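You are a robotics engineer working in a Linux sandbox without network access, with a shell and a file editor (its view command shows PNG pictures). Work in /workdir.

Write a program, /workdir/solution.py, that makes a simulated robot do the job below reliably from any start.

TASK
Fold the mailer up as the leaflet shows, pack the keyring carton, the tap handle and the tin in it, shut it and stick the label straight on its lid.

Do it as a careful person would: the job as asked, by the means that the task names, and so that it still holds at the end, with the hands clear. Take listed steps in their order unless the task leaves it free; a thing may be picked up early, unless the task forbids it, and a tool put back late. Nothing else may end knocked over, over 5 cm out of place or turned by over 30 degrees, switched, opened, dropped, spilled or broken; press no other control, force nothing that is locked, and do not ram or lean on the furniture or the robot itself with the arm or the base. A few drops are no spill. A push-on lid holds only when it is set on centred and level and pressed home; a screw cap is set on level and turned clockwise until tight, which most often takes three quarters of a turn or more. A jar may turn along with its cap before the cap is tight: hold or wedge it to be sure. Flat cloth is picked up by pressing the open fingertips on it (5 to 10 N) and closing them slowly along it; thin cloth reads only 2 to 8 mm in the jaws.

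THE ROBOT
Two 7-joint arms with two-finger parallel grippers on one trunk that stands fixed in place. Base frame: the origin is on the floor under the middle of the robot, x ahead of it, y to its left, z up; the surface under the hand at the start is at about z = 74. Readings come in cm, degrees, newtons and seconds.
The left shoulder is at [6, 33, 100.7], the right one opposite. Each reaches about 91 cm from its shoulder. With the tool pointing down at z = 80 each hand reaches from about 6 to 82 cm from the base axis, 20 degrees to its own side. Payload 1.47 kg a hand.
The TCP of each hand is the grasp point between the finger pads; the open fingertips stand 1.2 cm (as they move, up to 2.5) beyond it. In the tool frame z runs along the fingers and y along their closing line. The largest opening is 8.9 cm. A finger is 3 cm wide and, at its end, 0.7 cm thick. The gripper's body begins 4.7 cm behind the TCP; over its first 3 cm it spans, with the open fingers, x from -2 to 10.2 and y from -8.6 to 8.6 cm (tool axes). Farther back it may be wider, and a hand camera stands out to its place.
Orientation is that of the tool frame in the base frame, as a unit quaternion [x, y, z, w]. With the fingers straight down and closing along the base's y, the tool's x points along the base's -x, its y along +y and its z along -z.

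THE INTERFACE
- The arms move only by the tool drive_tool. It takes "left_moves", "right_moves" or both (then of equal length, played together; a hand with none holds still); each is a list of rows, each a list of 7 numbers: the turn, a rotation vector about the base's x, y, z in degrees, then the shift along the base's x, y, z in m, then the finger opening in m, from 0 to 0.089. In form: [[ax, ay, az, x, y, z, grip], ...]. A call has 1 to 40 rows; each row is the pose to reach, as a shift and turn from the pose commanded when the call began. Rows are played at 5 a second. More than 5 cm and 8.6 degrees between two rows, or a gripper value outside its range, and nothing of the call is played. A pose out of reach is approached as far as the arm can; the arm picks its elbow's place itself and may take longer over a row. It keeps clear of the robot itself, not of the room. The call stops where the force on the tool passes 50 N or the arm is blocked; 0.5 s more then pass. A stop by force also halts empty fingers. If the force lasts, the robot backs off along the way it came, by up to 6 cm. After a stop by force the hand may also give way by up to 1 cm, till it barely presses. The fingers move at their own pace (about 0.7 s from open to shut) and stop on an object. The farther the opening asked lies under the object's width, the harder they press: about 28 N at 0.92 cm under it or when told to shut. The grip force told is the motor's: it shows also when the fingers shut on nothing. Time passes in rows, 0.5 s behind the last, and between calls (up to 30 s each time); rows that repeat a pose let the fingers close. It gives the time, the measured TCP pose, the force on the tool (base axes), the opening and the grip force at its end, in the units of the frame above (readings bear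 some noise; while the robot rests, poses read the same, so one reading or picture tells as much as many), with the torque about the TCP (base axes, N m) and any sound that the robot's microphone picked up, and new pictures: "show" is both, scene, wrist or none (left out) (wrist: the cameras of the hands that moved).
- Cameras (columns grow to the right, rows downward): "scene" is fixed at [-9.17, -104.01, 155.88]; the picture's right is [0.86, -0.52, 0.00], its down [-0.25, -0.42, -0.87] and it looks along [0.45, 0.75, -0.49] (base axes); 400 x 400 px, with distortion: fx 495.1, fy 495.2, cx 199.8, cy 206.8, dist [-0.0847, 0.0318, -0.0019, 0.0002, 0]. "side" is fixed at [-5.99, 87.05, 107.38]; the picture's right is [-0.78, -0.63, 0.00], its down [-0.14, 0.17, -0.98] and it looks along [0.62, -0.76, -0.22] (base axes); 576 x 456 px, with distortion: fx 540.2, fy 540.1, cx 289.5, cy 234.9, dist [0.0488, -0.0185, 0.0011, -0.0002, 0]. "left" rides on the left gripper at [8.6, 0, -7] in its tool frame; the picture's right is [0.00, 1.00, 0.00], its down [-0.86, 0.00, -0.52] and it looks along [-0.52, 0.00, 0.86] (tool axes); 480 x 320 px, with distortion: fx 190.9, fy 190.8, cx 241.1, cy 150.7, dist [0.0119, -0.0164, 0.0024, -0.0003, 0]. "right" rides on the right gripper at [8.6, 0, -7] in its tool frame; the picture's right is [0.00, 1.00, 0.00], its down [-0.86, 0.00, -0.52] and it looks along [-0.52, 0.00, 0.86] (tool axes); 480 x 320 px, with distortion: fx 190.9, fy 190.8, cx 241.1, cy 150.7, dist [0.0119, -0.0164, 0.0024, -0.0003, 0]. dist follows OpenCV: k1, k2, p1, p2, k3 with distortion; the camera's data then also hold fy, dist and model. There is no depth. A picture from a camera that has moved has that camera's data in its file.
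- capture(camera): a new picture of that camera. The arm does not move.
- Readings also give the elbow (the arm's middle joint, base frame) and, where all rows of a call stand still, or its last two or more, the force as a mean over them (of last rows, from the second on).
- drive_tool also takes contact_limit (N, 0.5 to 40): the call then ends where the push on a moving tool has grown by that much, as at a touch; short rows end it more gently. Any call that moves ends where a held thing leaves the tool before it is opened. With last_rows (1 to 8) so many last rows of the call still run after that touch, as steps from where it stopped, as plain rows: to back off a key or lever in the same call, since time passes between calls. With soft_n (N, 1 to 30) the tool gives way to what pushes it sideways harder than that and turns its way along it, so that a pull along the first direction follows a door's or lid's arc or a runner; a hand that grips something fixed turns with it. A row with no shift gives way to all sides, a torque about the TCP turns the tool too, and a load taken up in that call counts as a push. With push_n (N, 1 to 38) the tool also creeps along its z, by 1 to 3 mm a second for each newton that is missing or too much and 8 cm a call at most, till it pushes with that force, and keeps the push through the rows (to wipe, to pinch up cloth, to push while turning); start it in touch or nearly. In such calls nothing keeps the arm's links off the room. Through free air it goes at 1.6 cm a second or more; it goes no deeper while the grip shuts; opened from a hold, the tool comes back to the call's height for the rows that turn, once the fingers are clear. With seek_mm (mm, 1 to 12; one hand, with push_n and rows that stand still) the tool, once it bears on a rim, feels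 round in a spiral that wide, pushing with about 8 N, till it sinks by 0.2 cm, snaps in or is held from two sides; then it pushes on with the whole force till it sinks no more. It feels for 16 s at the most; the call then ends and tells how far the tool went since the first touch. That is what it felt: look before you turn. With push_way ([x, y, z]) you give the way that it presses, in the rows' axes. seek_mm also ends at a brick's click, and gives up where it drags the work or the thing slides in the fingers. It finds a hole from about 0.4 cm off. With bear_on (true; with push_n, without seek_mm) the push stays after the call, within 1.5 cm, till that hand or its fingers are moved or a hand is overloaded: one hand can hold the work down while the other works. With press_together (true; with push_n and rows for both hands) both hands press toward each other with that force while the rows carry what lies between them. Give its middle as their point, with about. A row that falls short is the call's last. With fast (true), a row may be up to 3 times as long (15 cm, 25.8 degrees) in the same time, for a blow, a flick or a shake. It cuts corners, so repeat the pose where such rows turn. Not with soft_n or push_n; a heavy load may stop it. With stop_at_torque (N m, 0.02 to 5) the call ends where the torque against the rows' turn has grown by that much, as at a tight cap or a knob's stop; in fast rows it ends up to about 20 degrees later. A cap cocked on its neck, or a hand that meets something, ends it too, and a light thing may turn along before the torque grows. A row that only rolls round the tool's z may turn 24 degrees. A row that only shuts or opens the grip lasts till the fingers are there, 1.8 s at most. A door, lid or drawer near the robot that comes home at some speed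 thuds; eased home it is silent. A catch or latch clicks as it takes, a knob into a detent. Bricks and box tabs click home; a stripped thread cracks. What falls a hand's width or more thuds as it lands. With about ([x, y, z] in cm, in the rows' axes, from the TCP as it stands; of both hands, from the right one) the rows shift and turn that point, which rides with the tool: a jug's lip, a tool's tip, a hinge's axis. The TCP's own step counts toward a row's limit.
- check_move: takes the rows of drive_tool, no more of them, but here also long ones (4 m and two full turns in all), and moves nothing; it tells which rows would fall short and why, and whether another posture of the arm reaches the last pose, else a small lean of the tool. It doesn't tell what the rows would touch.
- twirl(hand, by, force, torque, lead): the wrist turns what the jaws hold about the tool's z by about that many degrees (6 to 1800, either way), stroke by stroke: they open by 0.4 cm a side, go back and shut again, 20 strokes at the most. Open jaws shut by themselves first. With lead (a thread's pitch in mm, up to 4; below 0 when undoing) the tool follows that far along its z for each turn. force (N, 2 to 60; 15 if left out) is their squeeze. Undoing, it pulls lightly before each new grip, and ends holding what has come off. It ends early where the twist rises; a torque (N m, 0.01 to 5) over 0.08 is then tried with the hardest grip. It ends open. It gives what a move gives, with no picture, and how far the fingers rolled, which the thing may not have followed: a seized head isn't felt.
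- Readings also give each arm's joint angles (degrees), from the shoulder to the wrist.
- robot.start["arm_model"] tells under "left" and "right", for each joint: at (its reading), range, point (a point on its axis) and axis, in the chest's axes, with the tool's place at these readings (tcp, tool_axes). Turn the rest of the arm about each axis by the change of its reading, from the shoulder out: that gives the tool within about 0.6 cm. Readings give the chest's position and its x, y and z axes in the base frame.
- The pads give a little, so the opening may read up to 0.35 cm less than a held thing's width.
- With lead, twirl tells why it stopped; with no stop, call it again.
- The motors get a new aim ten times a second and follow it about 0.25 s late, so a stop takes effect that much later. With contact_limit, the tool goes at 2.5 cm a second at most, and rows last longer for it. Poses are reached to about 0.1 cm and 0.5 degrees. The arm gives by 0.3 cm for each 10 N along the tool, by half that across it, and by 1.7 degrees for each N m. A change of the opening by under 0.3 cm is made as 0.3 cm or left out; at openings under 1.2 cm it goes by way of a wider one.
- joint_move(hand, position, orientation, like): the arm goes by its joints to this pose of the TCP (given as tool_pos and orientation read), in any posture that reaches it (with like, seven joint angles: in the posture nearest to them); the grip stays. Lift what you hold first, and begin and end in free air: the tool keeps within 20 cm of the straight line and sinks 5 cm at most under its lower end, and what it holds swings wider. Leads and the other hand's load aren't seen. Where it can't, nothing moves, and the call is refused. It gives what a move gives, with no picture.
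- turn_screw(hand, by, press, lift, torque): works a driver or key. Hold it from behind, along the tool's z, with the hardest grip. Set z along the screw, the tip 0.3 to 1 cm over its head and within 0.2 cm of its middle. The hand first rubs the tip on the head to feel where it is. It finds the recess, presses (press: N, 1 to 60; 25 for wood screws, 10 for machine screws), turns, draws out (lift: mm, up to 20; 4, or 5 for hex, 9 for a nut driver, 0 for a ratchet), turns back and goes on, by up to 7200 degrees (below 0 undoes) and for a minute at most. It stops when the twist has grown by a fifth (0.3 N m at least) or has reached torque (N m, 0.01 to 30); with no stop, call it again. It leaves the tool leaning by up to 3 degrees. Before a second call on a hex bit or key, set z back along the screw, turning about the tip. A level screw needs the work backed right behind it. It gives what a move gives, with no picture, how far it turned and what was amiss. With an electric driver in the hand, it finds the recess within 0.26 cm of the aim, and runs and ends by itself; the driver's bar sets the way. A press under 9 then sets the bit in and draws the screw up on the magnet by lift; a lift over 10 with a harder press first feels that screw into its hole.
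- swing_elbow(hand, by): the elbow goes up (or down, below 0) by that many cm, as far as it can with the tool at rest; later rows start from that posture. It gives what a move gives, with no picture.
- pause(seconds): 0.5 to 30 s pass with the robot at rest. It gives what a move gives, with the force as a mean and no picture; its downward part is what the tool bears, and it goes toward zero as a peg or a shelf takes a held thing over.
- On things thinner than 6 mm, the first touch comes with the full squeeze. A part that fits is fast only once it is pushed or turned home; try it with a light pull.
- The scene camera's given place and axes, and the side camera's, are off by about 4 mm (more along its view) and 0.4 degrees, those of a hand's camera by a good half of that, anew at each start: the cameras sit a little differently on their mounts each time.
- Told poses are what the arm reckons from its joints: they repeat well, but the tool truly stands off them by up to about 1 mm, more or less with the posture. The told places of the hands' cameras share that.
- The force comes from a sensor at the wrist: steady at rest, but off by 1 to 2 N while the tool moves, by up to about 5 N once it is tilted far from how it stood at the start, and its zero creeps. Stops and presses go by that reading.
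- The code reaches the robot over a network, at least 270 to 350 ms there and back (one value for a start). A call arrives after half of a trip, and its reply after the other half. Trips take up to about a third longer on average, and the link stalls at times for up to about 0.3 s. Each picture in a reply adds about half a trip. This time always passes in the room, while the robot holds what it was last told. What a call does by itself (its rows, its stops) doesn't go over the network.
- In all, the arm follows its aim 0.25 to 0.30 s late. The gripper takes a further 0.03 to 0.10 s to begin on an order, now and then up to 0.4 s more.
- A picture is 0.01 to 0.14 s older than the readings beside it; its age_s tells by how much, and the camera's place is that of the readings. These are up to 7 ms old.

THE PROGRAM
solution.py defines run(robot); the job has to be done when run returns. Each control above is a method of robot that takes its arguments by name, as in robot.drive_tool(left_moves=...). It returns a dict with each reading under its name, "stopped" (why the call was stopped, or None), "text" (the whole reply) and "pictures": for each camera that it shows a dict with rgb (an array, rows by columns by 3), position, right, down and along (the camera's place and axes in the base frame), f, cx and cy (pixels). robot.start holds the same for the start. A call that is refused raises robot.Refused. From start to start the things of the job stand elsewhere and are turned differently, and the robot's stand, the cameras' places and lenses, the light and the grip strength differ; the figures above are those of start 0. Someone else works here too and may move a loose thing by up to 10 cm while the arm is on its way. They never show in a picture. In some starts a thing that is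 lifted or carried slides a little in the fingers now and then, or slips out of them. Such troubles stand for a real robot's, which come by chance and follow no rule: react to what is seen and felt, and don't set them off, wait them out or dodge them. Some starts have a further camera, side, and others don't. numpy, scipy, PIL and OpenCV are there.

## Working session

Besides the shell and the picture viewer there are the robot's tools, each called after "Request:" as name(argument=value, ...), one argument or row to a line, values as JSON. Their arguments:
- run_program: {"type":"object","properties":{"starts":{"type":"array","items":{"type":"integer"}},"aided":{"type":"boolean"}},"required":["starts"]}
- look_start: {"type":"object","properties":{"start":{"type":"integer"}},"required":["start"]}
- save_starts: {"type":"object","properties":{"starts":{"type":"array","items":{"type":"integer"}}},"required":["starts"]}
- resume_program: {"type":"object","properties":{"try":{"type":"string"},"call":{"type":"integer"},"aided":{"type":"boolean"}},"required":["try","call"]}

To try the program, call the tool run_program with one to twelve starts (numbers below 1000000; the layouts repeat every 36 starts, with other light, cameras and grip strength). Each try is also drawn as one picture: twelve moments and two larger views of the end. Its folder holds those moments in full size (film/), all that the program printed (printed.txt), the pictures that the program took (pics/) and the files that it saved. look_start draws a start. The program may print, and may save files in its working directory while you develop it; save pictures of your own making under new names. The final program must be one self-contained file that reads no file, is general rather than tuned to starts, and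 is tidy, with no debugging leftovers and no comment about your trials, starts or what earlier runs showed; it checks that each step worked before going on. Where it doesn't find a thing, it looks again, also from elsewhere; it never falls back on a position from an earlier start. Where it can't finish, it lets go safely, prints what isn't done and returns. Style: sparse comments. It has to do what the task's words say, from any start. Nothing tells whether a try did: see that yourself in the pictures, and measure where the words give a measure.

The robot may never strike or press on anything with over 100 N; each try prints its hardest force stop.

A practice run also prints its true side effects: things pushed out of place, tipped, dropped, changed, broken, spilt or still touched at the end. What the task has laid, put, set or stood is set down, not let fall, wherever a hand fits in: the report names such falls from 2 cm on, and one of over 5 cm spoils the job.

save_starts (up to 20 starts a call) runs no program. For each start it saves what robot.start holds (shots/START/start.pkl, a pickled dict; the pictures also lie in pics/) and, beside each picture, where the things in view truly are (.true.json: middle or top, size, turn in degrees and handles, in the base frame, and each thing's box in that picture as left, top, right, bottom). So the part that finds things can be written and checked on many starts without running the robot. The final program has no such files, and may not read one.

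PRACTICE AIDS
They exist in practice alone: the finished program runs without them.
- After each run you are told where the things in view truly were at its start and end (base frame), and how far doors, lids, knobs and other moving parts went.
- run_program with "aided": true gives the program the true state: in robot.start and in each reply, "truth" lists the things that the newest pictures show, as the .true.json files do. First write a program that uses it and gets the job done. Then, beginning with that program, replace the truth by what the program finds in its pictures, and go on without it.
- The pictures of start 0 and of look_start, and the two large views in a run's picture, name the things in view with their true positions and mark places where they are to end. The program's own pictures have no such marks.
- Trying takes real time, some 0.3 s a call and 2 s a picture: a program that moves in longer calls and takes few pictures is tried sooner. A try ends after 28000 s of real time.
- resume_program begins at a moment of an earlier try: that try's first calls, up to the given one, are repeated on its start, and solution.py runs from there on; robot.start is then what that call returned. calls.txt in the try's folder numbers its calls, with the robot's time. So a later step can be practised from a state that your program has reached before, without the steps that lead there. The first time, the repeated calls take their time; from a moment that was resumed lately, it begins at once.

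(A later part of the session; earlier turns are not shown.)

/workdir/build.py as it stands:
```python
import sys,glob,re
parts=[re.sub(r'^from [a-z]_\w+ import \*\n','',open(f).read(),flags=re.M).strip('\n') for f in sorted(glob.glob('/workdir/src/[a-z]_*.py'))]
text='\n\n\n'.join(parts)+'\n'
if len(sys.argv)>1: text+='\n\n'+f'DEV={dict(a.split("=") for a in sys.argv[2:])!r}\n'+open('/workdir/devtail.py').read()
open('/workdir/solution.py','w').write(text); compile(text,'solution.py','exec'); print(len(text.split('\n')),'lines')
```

```bash
cd /workdir && python3 build.py dev look=0 items=0 pics=1 && wc solution.py
```

```text
2004 lines
  2003  13055 104270 solution.py
```

```bash
cd /workdir && cat src/g_job.py
```

```text
from f_layout import *


def tip_of(pose): return pose[0] + pose[1].apply([0, 0, tip_length(pose[2])])
def turned(pose, like): return Frame((0, 0), 0, 0).tip(tip_of(pose), like[1], like[2])


def overhead(s, point, h=20):
    """A pose from which the hand's camera sees the point, past the fingers."""
    away = point[:2] - SHOULDER[s]
    return backed(Frame(point, bearing(away) / 2, point[2]).tip([0, 0, 0], tool(s, 0, 90, ramp(norm(away), 52, 78, 0, 32))), h)


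class Job:
    def __init__(self, robot):
        self.arms = Arms(robot)
        self.eyes = Eyes(self.arms)
        self.state, self.items, self.label, self.edge = None, {}, None, None
        self.holds, self.locked, self.folding = dict.fromkeys(HAND), set(), False

    @property
    def box(self): return Box(self.state)
    def others(self, item): return [placed(other.outline, F) for other, F in self.items.items() if other is not item]

    # Moving

    def home(self, s):
        if not self.folding:
            return np.array([52, 26 * s, TABLE + 38]), tool(s, 38, 90), 0
        p, R, grip = Frame(self.state[:2], np.clip(wrap(self.state[2]), -25, 25)).tip([-8, 20 * s, 23], tool(s, 40, 45))
        return np.r_[max(p[0], 35), p[1:]], R, grip

    def travel(self, s, way):
        x, y, _ = self.arms.cmd[s][0]
        self.arms.prepare(s, way, np.array([np.clip(x, 35, 50), s * max(s * y, 24), TABLE + 36]))

    def ready(self, s, B, *stages):
        """Turns the hand where it stands, in a posture that suits the stages."""
        way = rehearse(self.arms, B, s, stages)
        first = turned(self.arms.cmd[s], way[0])
        self.travel(s, [first, *between(first, way[0]), *way])
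        return way[0]

    def begin(self, s, B, *stages):
        self.arms.go(s, [self.ready(s, B, *stages)])

    def move(self, s, pose):
        return self.attempt(self.travel, s, [pose])

    def go_home(self, s):
        self.travel(s, [self.home(s)])

    def finish(self, s):
        self.arms.go(s, away_from(self.arms.cmd[s]))
        self.go_home(s)

    def work(self, s, *stages, frame=None):
        B = frame or self.box
        self.begin(s, B, *stages)
        for stage in stages:
            stage(self.arms, B, s)
        self.finish(s)

    def room_for(self, s, *stages, frame=None):
        return min(self.arms.room(s, rehearse(self.arms, frame or self.box, s, stages)), 10)

    def handy_work(self, stage, frame):
        self.work(max((-1, 1), key=lambda s: self.room_for(s, stage, frame=frame)), stage, frame=frame)

    def hold(self, s, holder):
        """Has hand s hold the mailer, and frees the other. A half-raised lid would tip the blank if both let go."""
        for _ in range(3):
            B = self.box
            if self.holds[s]:
                held, at = self.holds[s]
                if held is holder and norm(at.o - B.o) < 1.3 and abs(at.yaw - B.yaw) < 5:
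                    return
                if held is hold_base and holder is hold_side:
                    self.hold(-s, hold_side)
                else:
                    self.let_go(s)
            if self.holds[-s] and holder is not hold_side:
                self.let_go(-s)
            self.begin(s, B, holder)
            holder(self.arms, B, s)
            self.holds[s] = holder, B
            if self.holds[-s]:
                self.let_go(-s)
            self.look({'front': 90} if holder is hold_front else {})
        raise Trouble("the mailer doesn't stay where it is held")

    def let_go(self, s):
        A, wider = self.arms, 0.8 if self.holds[s] and self.holds[s][0] is hold_wall else 2.5
        self.holds[s] = None
        if norm(tip_of(A.cmd[s]) - tip_of(self.home(s))) > 6 and A.cmd[s][0][2] < TABLE + 30:
            if A.cmd[s][2] < A.opening(s) - 0.1:
                A.go(s, [A.shifted(s, 0, min(A.opening(s) + wider, 8.9))], dwell=2)
            A.go(s, [A.shifted(s, 1.5 * UP), *away_from(A.shifted(s, 1.5 * UP))])
        self.go_home(s)

    def free_hands(self):
        self.arms.loaded = False
        for s in sorted(HAND, key=lambda s: bool(self.holds[s])):
            for _ in range(3):
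                try:
                    self.let_go(s)
                    break
                except Trouble as trouble:
                    print(f'Drawing back: {trouble}')

    def attempt(self, action, *arguments):
        try:
            action(*arguments)
            return True
        except (Trouble, self.arms.robot.Refused) as trouble:
            print(f'Trouble: {trouble}')
            self.free_hands()
            return False

    # Looking

    def survey(self):
        A, E = self.arms, self.eyes
        for x, y in ((52, 24), (42, 36), (60, 20)):
            for s in sorted(HAND, key=lambda s: s * A.cmd[s][0][1]):
                self.move(s, (np.array([x, y * s, TABLE + 38]), tool(s, 0, 90), 0))
            views = [E.take(name) for name in HAND.values()]
            self.free_hands()
            views += [E.take(name) for name in HAND.values()]
            self.state, self.edge = E.find_blank([E.take('scene')] + views), E.table_edge(views)
            if self.state is not None:
                break
        else:
            raise Unfinished("the mailer wasn't found")
        table = Plan((self.edge, -65), (55, 130), 0.4)
        near = Plan((self.edge, -60), (42, 70), 0.4)
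        score, self.label = max((E.find_label(view, near, self.edge) for view in views[1::2]), key=lambda found: found[0])
        if score < 0.9:
            self.seek_label()
        for chain in A.chains.values():
            chain.feeder = self.label.at([4.5, 0, 0])[:2]
        for item in ITEMS:
            score, F = max((E.find_item(item, view, table, self.edge, self.state, self.label) for view in views[::2]), key=lambda found: found[0])
            self.items[item] = F
            if score < 0.7:
                self.seek(item)
        known = [placed(outline, self.box) for outline in BLANK] + [placed(item.outline, F) for item, F in self.items.items()]
        return Layout(A, self.edge, E.table_end(views[0], self.edge), self.label, E.find_leaflet(views[0], ROOM, known))

    def lookouts(self, s, last, z):
        """Looks from over the place where a thing was last, then from elsewhere: yields each view with the area to search."""
        near = [(last.o + shift, last.o, 20, 15) for shift in ([0, 0, 0], [-7, 5 * s, 4])]
        far = [np.array([x, y * s, z]) for y in (30, 45, 12) for x in (self.edge + 12, self.edge + 30)]
        for over, middle, height, radius in near + [(place, place, 30, 24) for place in far]:
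            pose = overhead(s, over, height)
            if s * (pose[0] - self.arms.cmd[-s][0])[1] < 26:
                self.move(-s, (np.array([45, -42 * s, TABLE + 38]), tool(-s, 20, 90), 0))
            if self.move(s, pose):
                yield self.eyes.take(HAND[s]), around(middle, radius, radius / 60)

    def seek(self, item):
        for retry in range(3):
            for k, (view, plan) in enumerate(self.lookouts(1, self.items[item], TABLE)):
                score, F = self.eyes.find_item(item, view, plan, self.edge, self.state, self.label, self.others(item))
                if score > 0.56:
                    close = k < 2 and norm(F.o - self.items[item].o) < 6
                    self.items[item] = self.eyes.fit_item(item, view, F)[0]
                    if close or retry == 2:
                        return
                    break
        raise Unfinished(f"the {item.name} wasn't found")

    def seek_label(self):
        for retry in range(3):
            for k, (view, plan) in enumerate(self.lookouts(-1, self.label, LABEL_Z)):
                score, F = self.eyes.find_label(view, plan, self.edge)
                if score > 0.75:
                    close = k < 2 and norm(F.o - self.label.o) < 6
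                    self.label = self.eyes.fit_label(view, F)[0]
                    if close or retry == 2:
                        return
                    break
        raise Unfinished("the label wasn't found")

    def look(self, expected=None):
        """Finds how the mailer stands now; expected are the angles at which creases that were worked on should rest."""
        for rise in (0, 8, 16):
            state = self.eyes.track([self.eyes.take(name) for name in HAND.values()], self.state, expected or {})
            if state is not None:
                self.state = state
                return
            self.free_hands()
            for s in HAND:
                self.move(s, backed(self.home(s), rise))
        raise Unfinished('the mailer was lost from sight')

    # Making room

    def slide(self, poses, z, spots, force):
        """Takes a thing through the poses (x, y, yaw) by pressing on it; spots tells where, for each hand."""
        lengths = np.cumsum(np.r_[0, norm(np.diff(poses, axis=0) * [1, 1, 0.25]) + 1e-6])
        marks = lengths[-1] * (1 - cos(np.linspace(0, 180, min(int(lengths[-1] / 0.9) + 8, 40)))) / 2
        poses = np.stack([np.interp(marks, lengths, part) for part in poses.T], 1)
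        paths = {s: np.c_[carried([spot], poses)[:, 0], np.full(len(poses), z)] for s, spot in spots.items()}
        for s in paths:
            self.begin(s, None, lambda A, *_: slide(A, paths, force))
        slide(self.arms, paths, force)

    def drag(self, item, spot):
        F = self.items[item]
        self.slide(np.array([[*F.o[:2], 0], [*spot, 0]]), TABLE + item.thick, {1: (0, 0)}, 7)
        self.items[item] = Frame(spot, F.yaw)
        self.arms.go(1, away_from(self.arms.cmd[1]))

    def shove(self, route):
        """Slides the blank along the route, as far as one stroke goes. The fingers slip, so they go farther than it."""
        way = route - route[0]
        more = 1.35 + 0.5 / max(apart(route[0], route[-1]), 1)
        stroke = route[0] + more * way[np.minimum.accumulate((np.abs(way[:, 2]) <= 52) & (norm(way[:, :2]) <= 18))]
        across = ray(90 - (stroke[0, 2] + stroke[-1, 2]) / 2)
        self.slide(stroke, TABLE + CARD, {s: 10 * s * across for s in HAND}, 22)
        for s in HAND:
            self.finish(s)

    def room_at(self, pose, lead):
        """The room of the arms in the most awkward stages, if the blank lies at the pose; it creeps away as it is worked on."""
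        B = Box(np.r_[pose + [0.7, 0, 0], np.zeros(len(CREASES))])
        stages = (lead, lift_back), (lead, lift_front), (-1, hold_side), (-1, fold_back_ear), (1, fold_back_ear), (1, fold_wing)
        return min(self.room_for(s, stage, frame=B) for s, stage in stages)

    def work_place(self, layout):
        """The pose for the folding, the hand that is to lead, and the arms' room there."""
        tried, best = [], (np.inf,)
        for cost, pose, lead in layout.work_places(self.state[:3], self.items):
            if cost < best[0] and len(tried) < 12 and all(apart(pose, other) > 2 or lead != s for other, s in tried):
                tried.append((pose, lead))
                room = self.room_at(pose, lead)
                best = min(best, (cost + 0.5 * np.clip(9 - room, 0, 20), pose, lead, room), key=lambda choice: choice[0])
        return best[1:]

    def make_room(self):
        """Brings the blank and the items to where the folding can be done; returns the hand that is to lead."""
        layout = self.survey()
        goal, lead, room = self.work_place(layout)
        drags, nudges, fresh, there = 0, 0, None, False
        for _ in range(36):
            now = self.state[:3].copy()
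            if not there and apart(now, goal) < 5:
                faults = layout.faults(np.array([now, goal]), lead, 0.8)
                there = nudges > 3 or (faults[0] < faults[1] + 0.1 and self.room_at(now, lead) > min(room, 7) - 2)
            goal = now if there else goal
            route = layout.route(now, goal, self.items)
            drag = layout.next_drag(now, goal, lead, route, self.items) if drags < 9 else None
            if drag:
                if fresh is drag[0]:
                    drags += 1
                    self.attempt(self.drag, *drag)
                fresh = drag[0]
                self.seek(fresh)
            elif there:
                self.state[2] = wrap(self.state[2])
                return lead
            else:
                fresh, nudges = None, nudges + (apart(now, goal) < 5)
                self.free_hands()
                self.attempt(self.shove, route)
                self.find_blank()
        raise Unfinished("the mailer couldn't be brought within reach")

    def find_blank(self):
        state = self.eyes.find_blank([self.eyes.take(name) for name in HAND.values()])
        if state is None:
            self.survey()
        else:
            self.state = state

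    # Folding

    def held_work(self, s, holder, stage):
        self.hold(-s, holder)
        self.work(s, stage)

    def bend(self, s, holder, stage, expected):
        self.attempt(self.held_work, s, holder, stage)
        self.look(expected)

    def settle(self, wants):
        """Works on the first lack that wants() tells of, until there is none; it asks for less as tries go on."""
        tries = Counter()
        while lacks := [want for want in wants() if self.box.angles[want[0]] < want[1] * (1 - 0.07 * tries[want[:2]])]:
            crease, least, action, *arguments = lacks[0]
            tries[crease, least] += 1
            if tries[crease, least] > 4:
                raise Unfinished(f"the crease {crease} doesn't stay bent")
            action(*arguments)

    def wall_wants(self, lead):
        """In their order: (crease, least angle, what to do about it)."""
        angles, bend = self.box.angles, self.bend
        if angles['back'] < 45:
            yield 'front', 19, bend, lead, hold_base, lift_front, {'front': 31}
        if angles['outer', -lead] < 25:
            yield 'back', 16, bend, lead, hold_base, lift_back, {'back': 25}
            if max(angles['back ear', s] for s in HAND) < 45:
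                yield 'back', 83, bend, lead, hold_side, fold_back, {'back': 95, ('back ear', 1): -30, ('back ear', -1): -30}
            for s in (lead, -lead):
                yield ('back ear', s), 76, bend, s, hold_side, fold_back_ear, {('back ear', s): 90, 'back': 75}
            yield 'back', 84, bend, -lead, hold_side, square_back, {'back': 92}
            yield 'front', 58, bend, -lead, hold_side, fold_front, {'front': 72}
        for s in (-lead, lead):
            if angles['outer', s] < 25:
                yield ('front ear', s), 78, bend, s, hold_front, fold_front_ear, {('front ear', s): 92}
            if s not in self.locked:
                yield ('inner', s), np.inf, self.side, s

    def lock_side(self, s):
        self.hold(-s, hold_front)
        outer, roll = side_bends(self.box, s)
        rise = [right_side] if outer > 25 and roll > 75 else [roll_side] if side_raised(self.box, s) else [lift_side, roll_side]
        self.work(s, *rise, close_side, seat_side)

    def side(self, s):
        """The tab clicks into its slot; without that hold the side springs back."""
        self.arms.heard, stood = '', self.box.angles['outer', s] > 84
        self.attempt(self.lock_side, s)
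        if 'click' not in self.arms.heard:
            self.look({('outer', s): 50, ('top', s): 55, ('inner', s): 48})
            if not stood or self.box.angles['outer', s] < 84:
                return
        self.locked.add(s)
        for name, angle in (('outer', 90), ('top', 94), ('inner', 85), ('front ear', 90), ('back ear', 90)):
            self.state[SLOT[name, s]] = angle
        self.look({'back': 90})

    def fold_tray(self):
        lead = self.make_room()
        self.folding = True
        self.free_hands()
        self.find_blank()
        self.settle(partial(self.wall_wants, lead))
        self.free_hands()

    # Packing

    def carry_in(self, item, floor):
        A, B, F = self.arms, self.box, self.items[item]
        turns = [wrap(F.yaw + a - B.yaw - item.turn) for a in (0, 180)] if item.period else [0, 30, -30, 60, -60, 90]
        gaps, fingers = ROOM.gaps(self.others(item)), grid((-1.5, 0, 1.5), np.outer((1, -1), item.width / 2 + np.array([0.5, 1.8])).ravel())

        def stages(F): return lambda A, _, s: pick_up(A, F, s, item), partial(bring, item=item, F=F), partial(stow, item=item, floor=floor)

        def merit(F):
            near = np.interp(ROOM.read(gaps, placed(fingers, F)).min(), (-1, 0.8, 3), (0, 12, 14))
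            return min(A.room(1, rehearse(A, B, 1, stages(F))), 12) - 0.02 * abs(F.yaw - B.yaw - item.turn) + near
        F = max((Frame(F.o, B.yaw + item.turn + turn) for turn in turns), key=merit)
        self.begin(1, B, *stages(F))
        try:
            pick_up(A, F, 1, item)
            bring(A, B, 1, item, F)
            stow(A, B, 1, item, floor, self.slid(item, self.items[item].yaw - F.yaw))
        except Trouble:
            if A.loaded and A.opening(1) > item.width - item.squeeze + 0.4:
                put_back(A, B, 1, item, F)
            elif (np.abs(B.local(A.cmd[1][0])[:2]) < [4, 7]).all():
                return
            raise

    def slid(self, item, turn):
        """How far the held item lies off the fingers' middle, along u and v."""
        B = self.box
        held = Frame(B.at([0, 28, 0]), B.yaw + item.turn + turn, TABLE + 2.5)
        F, found = self.eyes.fit_item(item, self.eyes.take('left'), held, 1.5)
        off = B.R.inv().apply(F.o - held.o)[:2] @ ray(item.turn) * (found > 0.55)
        if abs(off) > 1.5:
            raise Trouble(f'the {item.name} lies off centre in the fingers')
        return off * ray(item.turn)

    def pack(self):
        floor = CARD
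        for item in ITEMS:
            for _ in range(5):
                self.seek(item)
                done = self.attempt(self.carry_in, item, floor)
                self.free_hands()
                self.look()
                if done:
                    break
            else:
                raise Unfinished(f"the {item.name} couldn't be packed")
            floor += item.thick
            del self.items[item]

    # Shutting

    def close_lid(self):
        B = self.box
        if B.angles['flap'] > 88 and B.angles['lid'] > 50:
            return self.handy_work(press_lid, B)

        def stages(s): return lambda A, *_: tuck_flap(A, B, s), lambda A, *_: press_lid(A, B, -s)
        s = max((-1, 1), key=lambda s: min(self.room_for(hand, *stages(s)) for hand in HAND))
        for hand in (-s, s):
            self.begin(hand, B, *stages(s))
        tuck_flap(self.arms, B, s)
        self.finish(s)
        self.look({'lid': 63, 'flap': 106})
        if self.box.angles['flap'] < 88:
            raise Trouble('the flap is not behind the front wall')
        press_lid(self.arms, self.box, -s)
        self.finish(-s)

    def lid_wants(self):
        for s in HAND:
            yield ('wing', s), 84, self.bend, s, hold_wall, fold_wing, {('wing', s): 93}
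        s = max((-1, 1), key=lambda s: self.room_for(s, fold_flap))
        yield 'flap', 30, self.bend, s, hold_wall, fold_flap, {'flap': 44, 'lid': 3}

    def shut(self):
        self.settle(self.lid_wants)
        self.free_hands()
        self.look({name: self.box.angles[name] for name in ('lid', 'flap')})
        for _ in range(4):
            self.look({'lid': 91, 'flap': 90} if self.attempt(self.close_lid) else {'lid': 25, 'flap': 65})
            if self.box.angles['lid'] > 72:
                self.state[[SLOT['lid'], SLOT['flap']]] = 91, 90
                return
        raise Unfinished("the lid doesn't stay shut")

    # Labelling

    def label_place(self, turn=0):
        B = Frame(self.state[:2], self.state[2] + turn)
        return Frame(B.at([0.2, -1.9, 0]), B.yaw, TABLE + 7)

    def label_stages(self, swing):
        return lambda A, _, s: peel_label(A, self.label, s, swing), partial(lay_label, swing=swing), partial(leave_label, swing=swing)

    def label_grasp(self):
        """The swing of the hand about the label's corner, and the turn of the box, with which the arm can do it."""
        best = -np.inf, 0, 0
        for turn in (0, 20, 40, 60):
            for swing in (30, 15, 45, 0, 60, 75, 88):
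                room = self.room_for(-1, *self.label_stages(swing), frame=self.label_place(turn))
                best = max(best, (room, swing, turn), key=lambda choice: choice[0])
                if room >= 7:
                    return swing, turn
        return best[1:]

    def turn_box(self, turn):
        self.slide(self.state[:3] + np.linspace(0, [0, 0, 1.2 * turn], 13), TABLE + 6.8, {s: (0, 8 * s) for s in HAND}, 8)
        self.state[2] += turn
        for s in HAND:
            self.finish(s)

    def stick_label(self, swing):
        A, F = self.arms, self.label_place()
        stages = self.label_stages(swing)
        pin = self.ready(1, F, pin_label)
        self.begin(-1, F, *stages)
        for stage in stages[:2]:
            stage(A, F, -1)
        A.go(1, [pin])
        pin_label(A, F, 1)
        stages[2](A, F, -1)
        self.finish(-1)
        self.let_go(1)

    def put_label(self):
        for _ in range(3):
            self.seek_label()
            for _ in range(3):
                swing, turn = self.label_grasp()
                if not turn:
                    break
                self.free_hands()
                self.attempt(self.turn_box, turn)
                self.look()
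            self.attempt(self.stick_label, swing)
            self.look()
            if self.label_on_lid():
                self.attempt(self.handy_work, smooth_label, self.label_place())
                return
        raise Unfinished("the label isn't on the lid")

    def label_on_lid(self):
        goal = self.label_place()
        F, found = self.eyes.fit_label(self.eyes.take('right'), goal, (2, 1.5, 1, 0.6, 0.3, 0.3))
        return found > 0.4


def run(robot):
    job = Job(robot)
    steps = [('folding the mailer', job.fold_tray), ('packing', job.pack),
             ('shutting the lid', job.shut), ('labelling', job.put_label)]
    for k, (_, step) in enumerate(steps):
        try:
            step()
        except (Unfinished, Trouble, robot.Refused) as reason:
            job.free_hands()
            print(f"Stopped, because {reason}. Not done: {', '.join(name for name, _ in steps[k:])}.")
            return
    print('The mailer is packed, shut and labelled.')
```

Request:
run_program(
  starts=[209,215,196,197,211,180,181,183,204,210,189,194],
  aided=true,
)

```text
start 209: the program ran to its end; ended at 1169 s after 569 calls; force stops 1, the hardest at 50 N; side effects: none; picture: runs/070_start209/film.png
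truly, at the start (base frame, cm): mailer middle [53.6, -10.1, 74.1], turned -118.0 degrees; keyring carton middle [68.6, 13.3, 74.8], turned -54.0 degrees; mailer inside top [54.0, -10.3, 74.3], turned -118.0 degrees; tap handle middle [47.3, 17.8, 74.9], turned -90.0 degrees; tin middle [61.2, 31.7, 74.9], turned 91.0 degrees; label middle [54.4, -44.2, 81.6], turned -59.0 degrees; mailer right wall top middle [45.9, -24.6, 74.1], turned to -0.0 degrees (shut 90.0, open 0.0); mailer right inner wall middle [44.1, -27.9, 74.1], turned to -0.0 degrees (shut 90.0, open 0.0); mailer right outer wall middle [47.6, -21.4, 74.1], turned to -0.0 degrees (shut 90.0, open 0.0); mailer right front ear middle [40.9, -16.1, 74.1], turned to -0.0 degrees (shut 90.0, open 0.0); mailer right back ear middle [55.7, -24.0, 74.1], turned to 0.0 degrees (shut 90.0, open 0.0); label feeder middle [59.7, -41.1, 77.7], turned -59.0 degrees; mailer front wall middle [46.1, -6.1, 74.1], turned to 0.0 degrees (shut 90.0, open 0.0); mailer right lid wing middle [63.5, -27.5, 74.1], turned to 0.0 degrees (shut 90.0, open 0.0); mailer back wall middle [61.2, -14.2, 74.1], turned to -0.0 degrees (shut 90.0, open 0.0); mailer left front ear middle [51.6, 3.8, 74.1], turned to -0.0 degrees (shut 90.0, open 0.0)
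truly, at the end (base frame, cm): mailer middle [44.0, 1.6, 74.1], turned -66.0 degrees; keyring carton middle [44.4, 1.9, 75.1], turned -156.0 degrees; mailer inside top [44.4, 1.8, 74.3], turned -66.0 degrees; tap handle middle [43.6, 1.3, 78.7], turned -69.0 degrees; tin middle [43.7, 1.4, 76.9], turned 121.0 degrees; label middle [45.5, 0.0, 80.9], turned -65.0 degrees; mailer left wall top middle [40.4, 9.9, 80.9], turned to 93.3 degrees (shut 90.0, open 0.0); mailer left lid wing middle [40.9, 9.1, 78.2], turned to 93.0 degrees (shut 90.0, open 0.0); mailer left outer wall middle [40.2, 10.2, 77.6], turned to 89.6 degrees (shut 90.0, open 0.0); mailer right wall top middle [47.6, -6.6, 80.9], turned to 92.4 degrees (shut 90.0, open 0.0); mailer left front ear middle [37.7, 8.7, 77.4], turned to 89.5 degrees (shut 90.0, open 0.0); mailer left inner wall middle [40.5, 9.5, 77.6], turned to 86.1 degrees (shut 90.0, open 0.0); mailer left back ear middle [43.0, 11.0, 77.4], turned to 89.5 degrees (shut 90.0, open 0.0); mailer right front ear middle [44.9, -7.8, 77.4], turned to 89.5 degrees (shut 90.0, open 0.0); mailer right outer wall middle [47.8, -6.9, 77.6], turned to 89.6 degrees (shut 90.0, open 0.0); mailer right lid wing middle [47.5, -5.8, 78.2], turned to 90.9 degrees (shut 90.0, open 0.0)
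truly, parts that move: mailer right wall top turns from 90 (shut) to 0 (open) degrees: -0 at the start, -1 to 98.6 on the way, 92.4 at the end; mailer right inner wall turns from 90 (shut) to 0 (open) degrees: -0 at the start, -0 to 108.3 on the way, 87 at the end; mailer right outer wall turns from 90 (shut) to 0 (open) degrees: -0 at the start, -0 to 90.4 on the way, 89.6 at the end; mailer right front ear turns from 90 (shut) to 0 (open) degrees: -0 at the start, -0 to 170.4 on the way, 89.5 at the end; mailer right back ear turns from 90 (shut) to 0 (open) degrees: 0 at the start, -62.4 to 163.9 on the way, 89.5 at the end; mailer front wall turns from 90 (shut) to 0 (open) degrees: 0 at the start, 0 to 131.7 on the way, 89.3 at the end; mailer right lid wing turns from 90 (shut) to 0 (open) degrees: 0 at the start, 0 to 165.4 on the way, 90.9 at the end; mailer back wall turns from 90 (shut) to 0 (open) degrees: -0 at the start, -0 to 158.6 on the way, 91.1 at the end
1169 The mailer is packed, shut and labelled.

start 215: the program ran to its end; ended at 1237 s after 583 calls; force stops 2, the hardest at 50 N; side effects: none; picture: runs/070_start215/film.png
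truly, at the start (base frame, cm): mailer middle [56.0, -12.9, 74.1], turned -102.0 degrees; keyring carton middle [74.3, 12.4, 74.8], turned -136.0 degrees; mailer inside top [56.4, -13.0, 74.3], turned -102.0 degrees; tap handle middle [55.4, 22.2, 74.9], turned -75.0 degrees; tin middle [46.3, 15.3, 74.9], turned 63.0 degrees; label middle [71.9, -47.3, 81.6], turned -51.0 degrees; mailer right front ear middle [45.5, -22.2, 74.1], turned to -0.0 degrees (shut 90.0, open 0.0); mailer right outer wall middle [53.4, -25.4, 74.1], turned to -0.0 degrees (shut 90.0, open 0.0); mailer right wall top middle [52.6, -29.1, 74.1], turned to -0.0 degrees (shut 90.0, open 0.0); mailer front wall middle [47.7, -11.2, 74.1], turned to 0.0 degrees (shut 90.0, open 0.0); mailer right inner wall middle [51.8, -32.6, 74.1], turned to -0.0 degrees (shut 90.0, open 0.0); mailer right back ear middle [61.9, -25.7, 74.1], turned to 0.0 degrees (shut 90.0, open 0.0); mailer left front ear middle [50.1, -0.2, 74.1], turned to -0.0 degrees (shut 90.0, open 0.0); mailer back wall middle [64.4, -14.7, 74.1], turned to -0.0 degrees (shut 90.0, open 0.0); mailer left outer wall middle [58.6, -0.5, 74.1], turned to -0.0 degrees (shut 90.0, open 0.0)
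truly, at the end (base frame, cm): mailer middle [53.0, 12.5, 74.1], turned -36.0 degrees; keyring carton middle [53.4, 12.8, 75.1], turned -126.0 degrees; mailer inside top [53.2, 12.8, 74.3], turned -36.0 degrees; tap handle middle [52.6, 11.9, 78.7], turned -38.0 degrees; tin middle [52.9, 12.1, 76.9], turned 110.0 degrees; label middle [55.1, 11.3, 80.9], turned -36.0 degrees; mailer left wall top middle [45.8, 17.9, 80.9], turned to 93.0 degrees (shut 90.0, open 0.0); mailer left outer wall middle [45.5, 18.1, 77.6], turned to 89.6 degrees (shut 90.0, open 0.0); mailer left lid wing middle [46.6, 17.5, 78.2], turned to 92.9 degrees (shut 90.0, open 0.0); mailer left back ear middle [47.4, 20.1, 77.4], turned to 89.5 degrees (shut 90.0, open 0.0); mailer left inner wall middle [46.1, 17.6, 77.6], turned to 86.4 degrees (shut 90.0, open 0.0); mailer right wall top middle [60.3, 7.2, 80.9], turned to 90.7 degrees (shut 90.0, open 0.0); mailer left front ear middle [44.0, 15.5, 77.4], turned to 89.5 degrees (shut 90.0, open 0.0); mailer right front ear middle [58.5, 4.8, 77.4], turned to 89.5 degrees (shut 90.0, open 0.0); mailer right lid wing middle [59.7, 7.9, 78.2], turned to 91.8 degrees (shut 90.0, open 0.0); mailer right outer wall middle [60.5, 7.0, 77.6], turned to 89.6 degrees (shut 90.0, open 0.0)
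truly, parts that move: mailer right front ear turns from 90 (shut) to 0 (open) degrees: -0 at the start, -0 to 170.1 on the way, 89.5 at the end; mailer right outer wall turns from 90 (shut) to 0 (open) degrees: -0 at the start, -0.3 to 90.4 on the way, 89.6 at the end; mailer right wall top turns from 90 (shut) to 0 (open) degrees: -0 at the start, -0.9 to 98.8 on the way, 90.7 at the end; mailer front wall turns from 90 (shut) to 0 (open) degrees: 0 at the start, 0 to 133.3 on the way, 89.3 at the end; mailer right inner wall turns from 90 (shut) to 0 (open) degrees: -0 at the start, -0 to 109.8 on the way, 88.7 at the end; mailer right back ear turns from 90 (shut) to 0 (open) degrees: 0 at the start, -74 to 161.1 on the way, 89.5 at the end; mailer left front ear turns from 90 (shut) to 0 (open) degrees: -0 at the start, -0 to 172 on the way, 89.5 at the end; mailer back wall turns from 90 (shut) to 0 (open) degrees: -0 at the start, -0 to 161.2 on the way, 91.1 at the end
1236 The mailer is packed, shut and labelled.

start 196: the program ran to its end; ended at 826 s after 402 calls; force stops 1, the hardest at 50 N; side effects: none; picture: runs/070_start196/film.png
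truly, at the start (base frame, cm): mailer middle [50.2, 0.1, 74.1], turned -47.0 degrees; keyring carton middle [73.6, 27.9, 74.8], turned 82.0 degrees; mailer inside top [50.5, 0.4, 74.3], turned -47.0 degrees; tap handle middle [57.6, 43.0, 74.9], turned -43.0 degrees; tin middle [44.3, 34.0, 74.9], turned 143.0 degrees; label middle [40.6, -26.4, 81.6], turned -106.0 degrees; mailer left lid wing middle [55.3, 19.5, 74.1], turned to 0.0 degrees (shut 90.0, open 0.0); mailer front wall middle [44.0, -5.7, 74.1], turned to 0.0 degrees (shut 90.0, open 0.0); mailer left inner wall middle [36.5, 14.9, 74.1], turned to -0.0 degrees (shut 90.0, open 0.0); mailer left back ear middle [48.7, 14.1, 74.1], turned to 0.0 degrees (shut 90.0, open 0.0); mailer left wall top middle [39.0, 12.2, 74.1], turned to -0.0 degrees (shut 90.0, open 0.0); mailer left front ear middle [36.4, 2.7, 74.1], turned to -0.0 degrees (shut 90.0, open 0.0); mailer left outer wall middle [41.6, 9.5, 74.1], turned to -0.0 degrees (shut 90.0, open 0.0); mailer right front ear middle [51.7, -13.8, 74.1], turned to -0.0 degrees (shut 90.0, open 0.0); label feeder middle [46.5, -28.1, 77.7], turned -106.0 degrees; mailer right outer wall middle [58.9, -9.2, 74.1], turned to -0.0 degrees (shut 90.0, open 0.0)
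truly, at the end (base frame, cm): mailer middle [47.4, 19.1, 74.1], turned -97.0 degrees; keyring carton middle [66.7, 43.4, 74.8], turned 81.0 degrees; mailer inside top [47.8, 19.1, 74.3], turned -97.0 degrees; tap handle middle [49.8, 52.6, 74.9], turned -42.0 degrees; tin middle [39.6, 48.0, 74.9], turned 143.0 degrees; label middle [40.6, -26.4, 81.6], turned -106.0 degrees; mailer left inner wall middle [49.5, 37.0, 79.8], turned to -0.1 degrees (shut 90.0, open 0.0); mailer right lid wing middle [51.2, 7.9, 85.9], turned to 0.3 degrees (shut 90.0, open 0.0); mailer left lid wing middle [53.7, 29.1, 85.9], turned to 0.9 degrees (shut 90.0, open 0.0); mailer right wall top middle [46.3, 10.2, 80.9], turned to 91.6 degrees (shut 90.0, open 0.0); mailer left wall top middle [49.3, 34.9, 76.8], turned to 35.8 degrees (shut 90.0, open 0.0); mailer left front ear middle [45.6, 28.4, 77.4], turned to 90.2 degrees (shut 90.0, open 0.0); mailer tuck flap middle [52.4, 18.5, 94.0], turned to 0.0 degrees (shut 90.0, open 0.0); mailer right outer wall middle [46.3, 9.8, 77.6], turned to 89.6 degrees (shut 90.0, open 0.0); mailer right inner wall middle [46.4, 10.5, 77.6], turned to 87.8 degrees (shut 90.0, open 0.0); mailer left outer wall middle [48.9, 31.6, 75.3], turned to 20.0 degrees (shut 90.0, open 0.0)
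truly, parts that move: mailer left lid wing turns from 90 (shut) to 0 (open) degrees: 0 at the start, 0 to 6 on the way, 0.9 at the end; mailer front wall turns from 90 (shut) to 0 (open) degrees: 0 at the start, 0 to 130 on the way, 89.7 at the end; mailer left inner wall turns from 90 (shut) to 0 (open) degrees: -0 at the start, -0.5 to 14.7 on the way, -0.1 at the end; mailer left back ear turns from 90 (shut) to 0 (open) degrees: 0 at the start, -73.2 to 165.6 on the way, 90.1 at the end; mailer left wall top turns from 90 (shut) to 0 (open) degrees: -0 at the start, -0.8 to 57.2 on the way, 35.8 at the end; mailer left front ear turns from 90 (shut) to 0 (open) degrees: -0 at the start, -0 to 170.2 on the way, 90.2 at the end; mailer left outer wall turns from 90 (shut) to 0 (open) degrees: -0 at the start, -0 to 38.5 on the way, 20 at the end; mailer right front ear turns from 90 (shut) to 0 (open) degrees: -0 at the start, -0 to 170.8 on the way, 89.5 at the end
826 Stopped, because the crease ('inner', 1) doesn't stay bent. Not done: folding the mailer, packing, shutting the lid, labelling.

start 197: the program ran to its end; ended at 1322 s after 606 calls; force stops 1, the hardest at 50 N; side effects: none; picture: runs/070_start197/film.png
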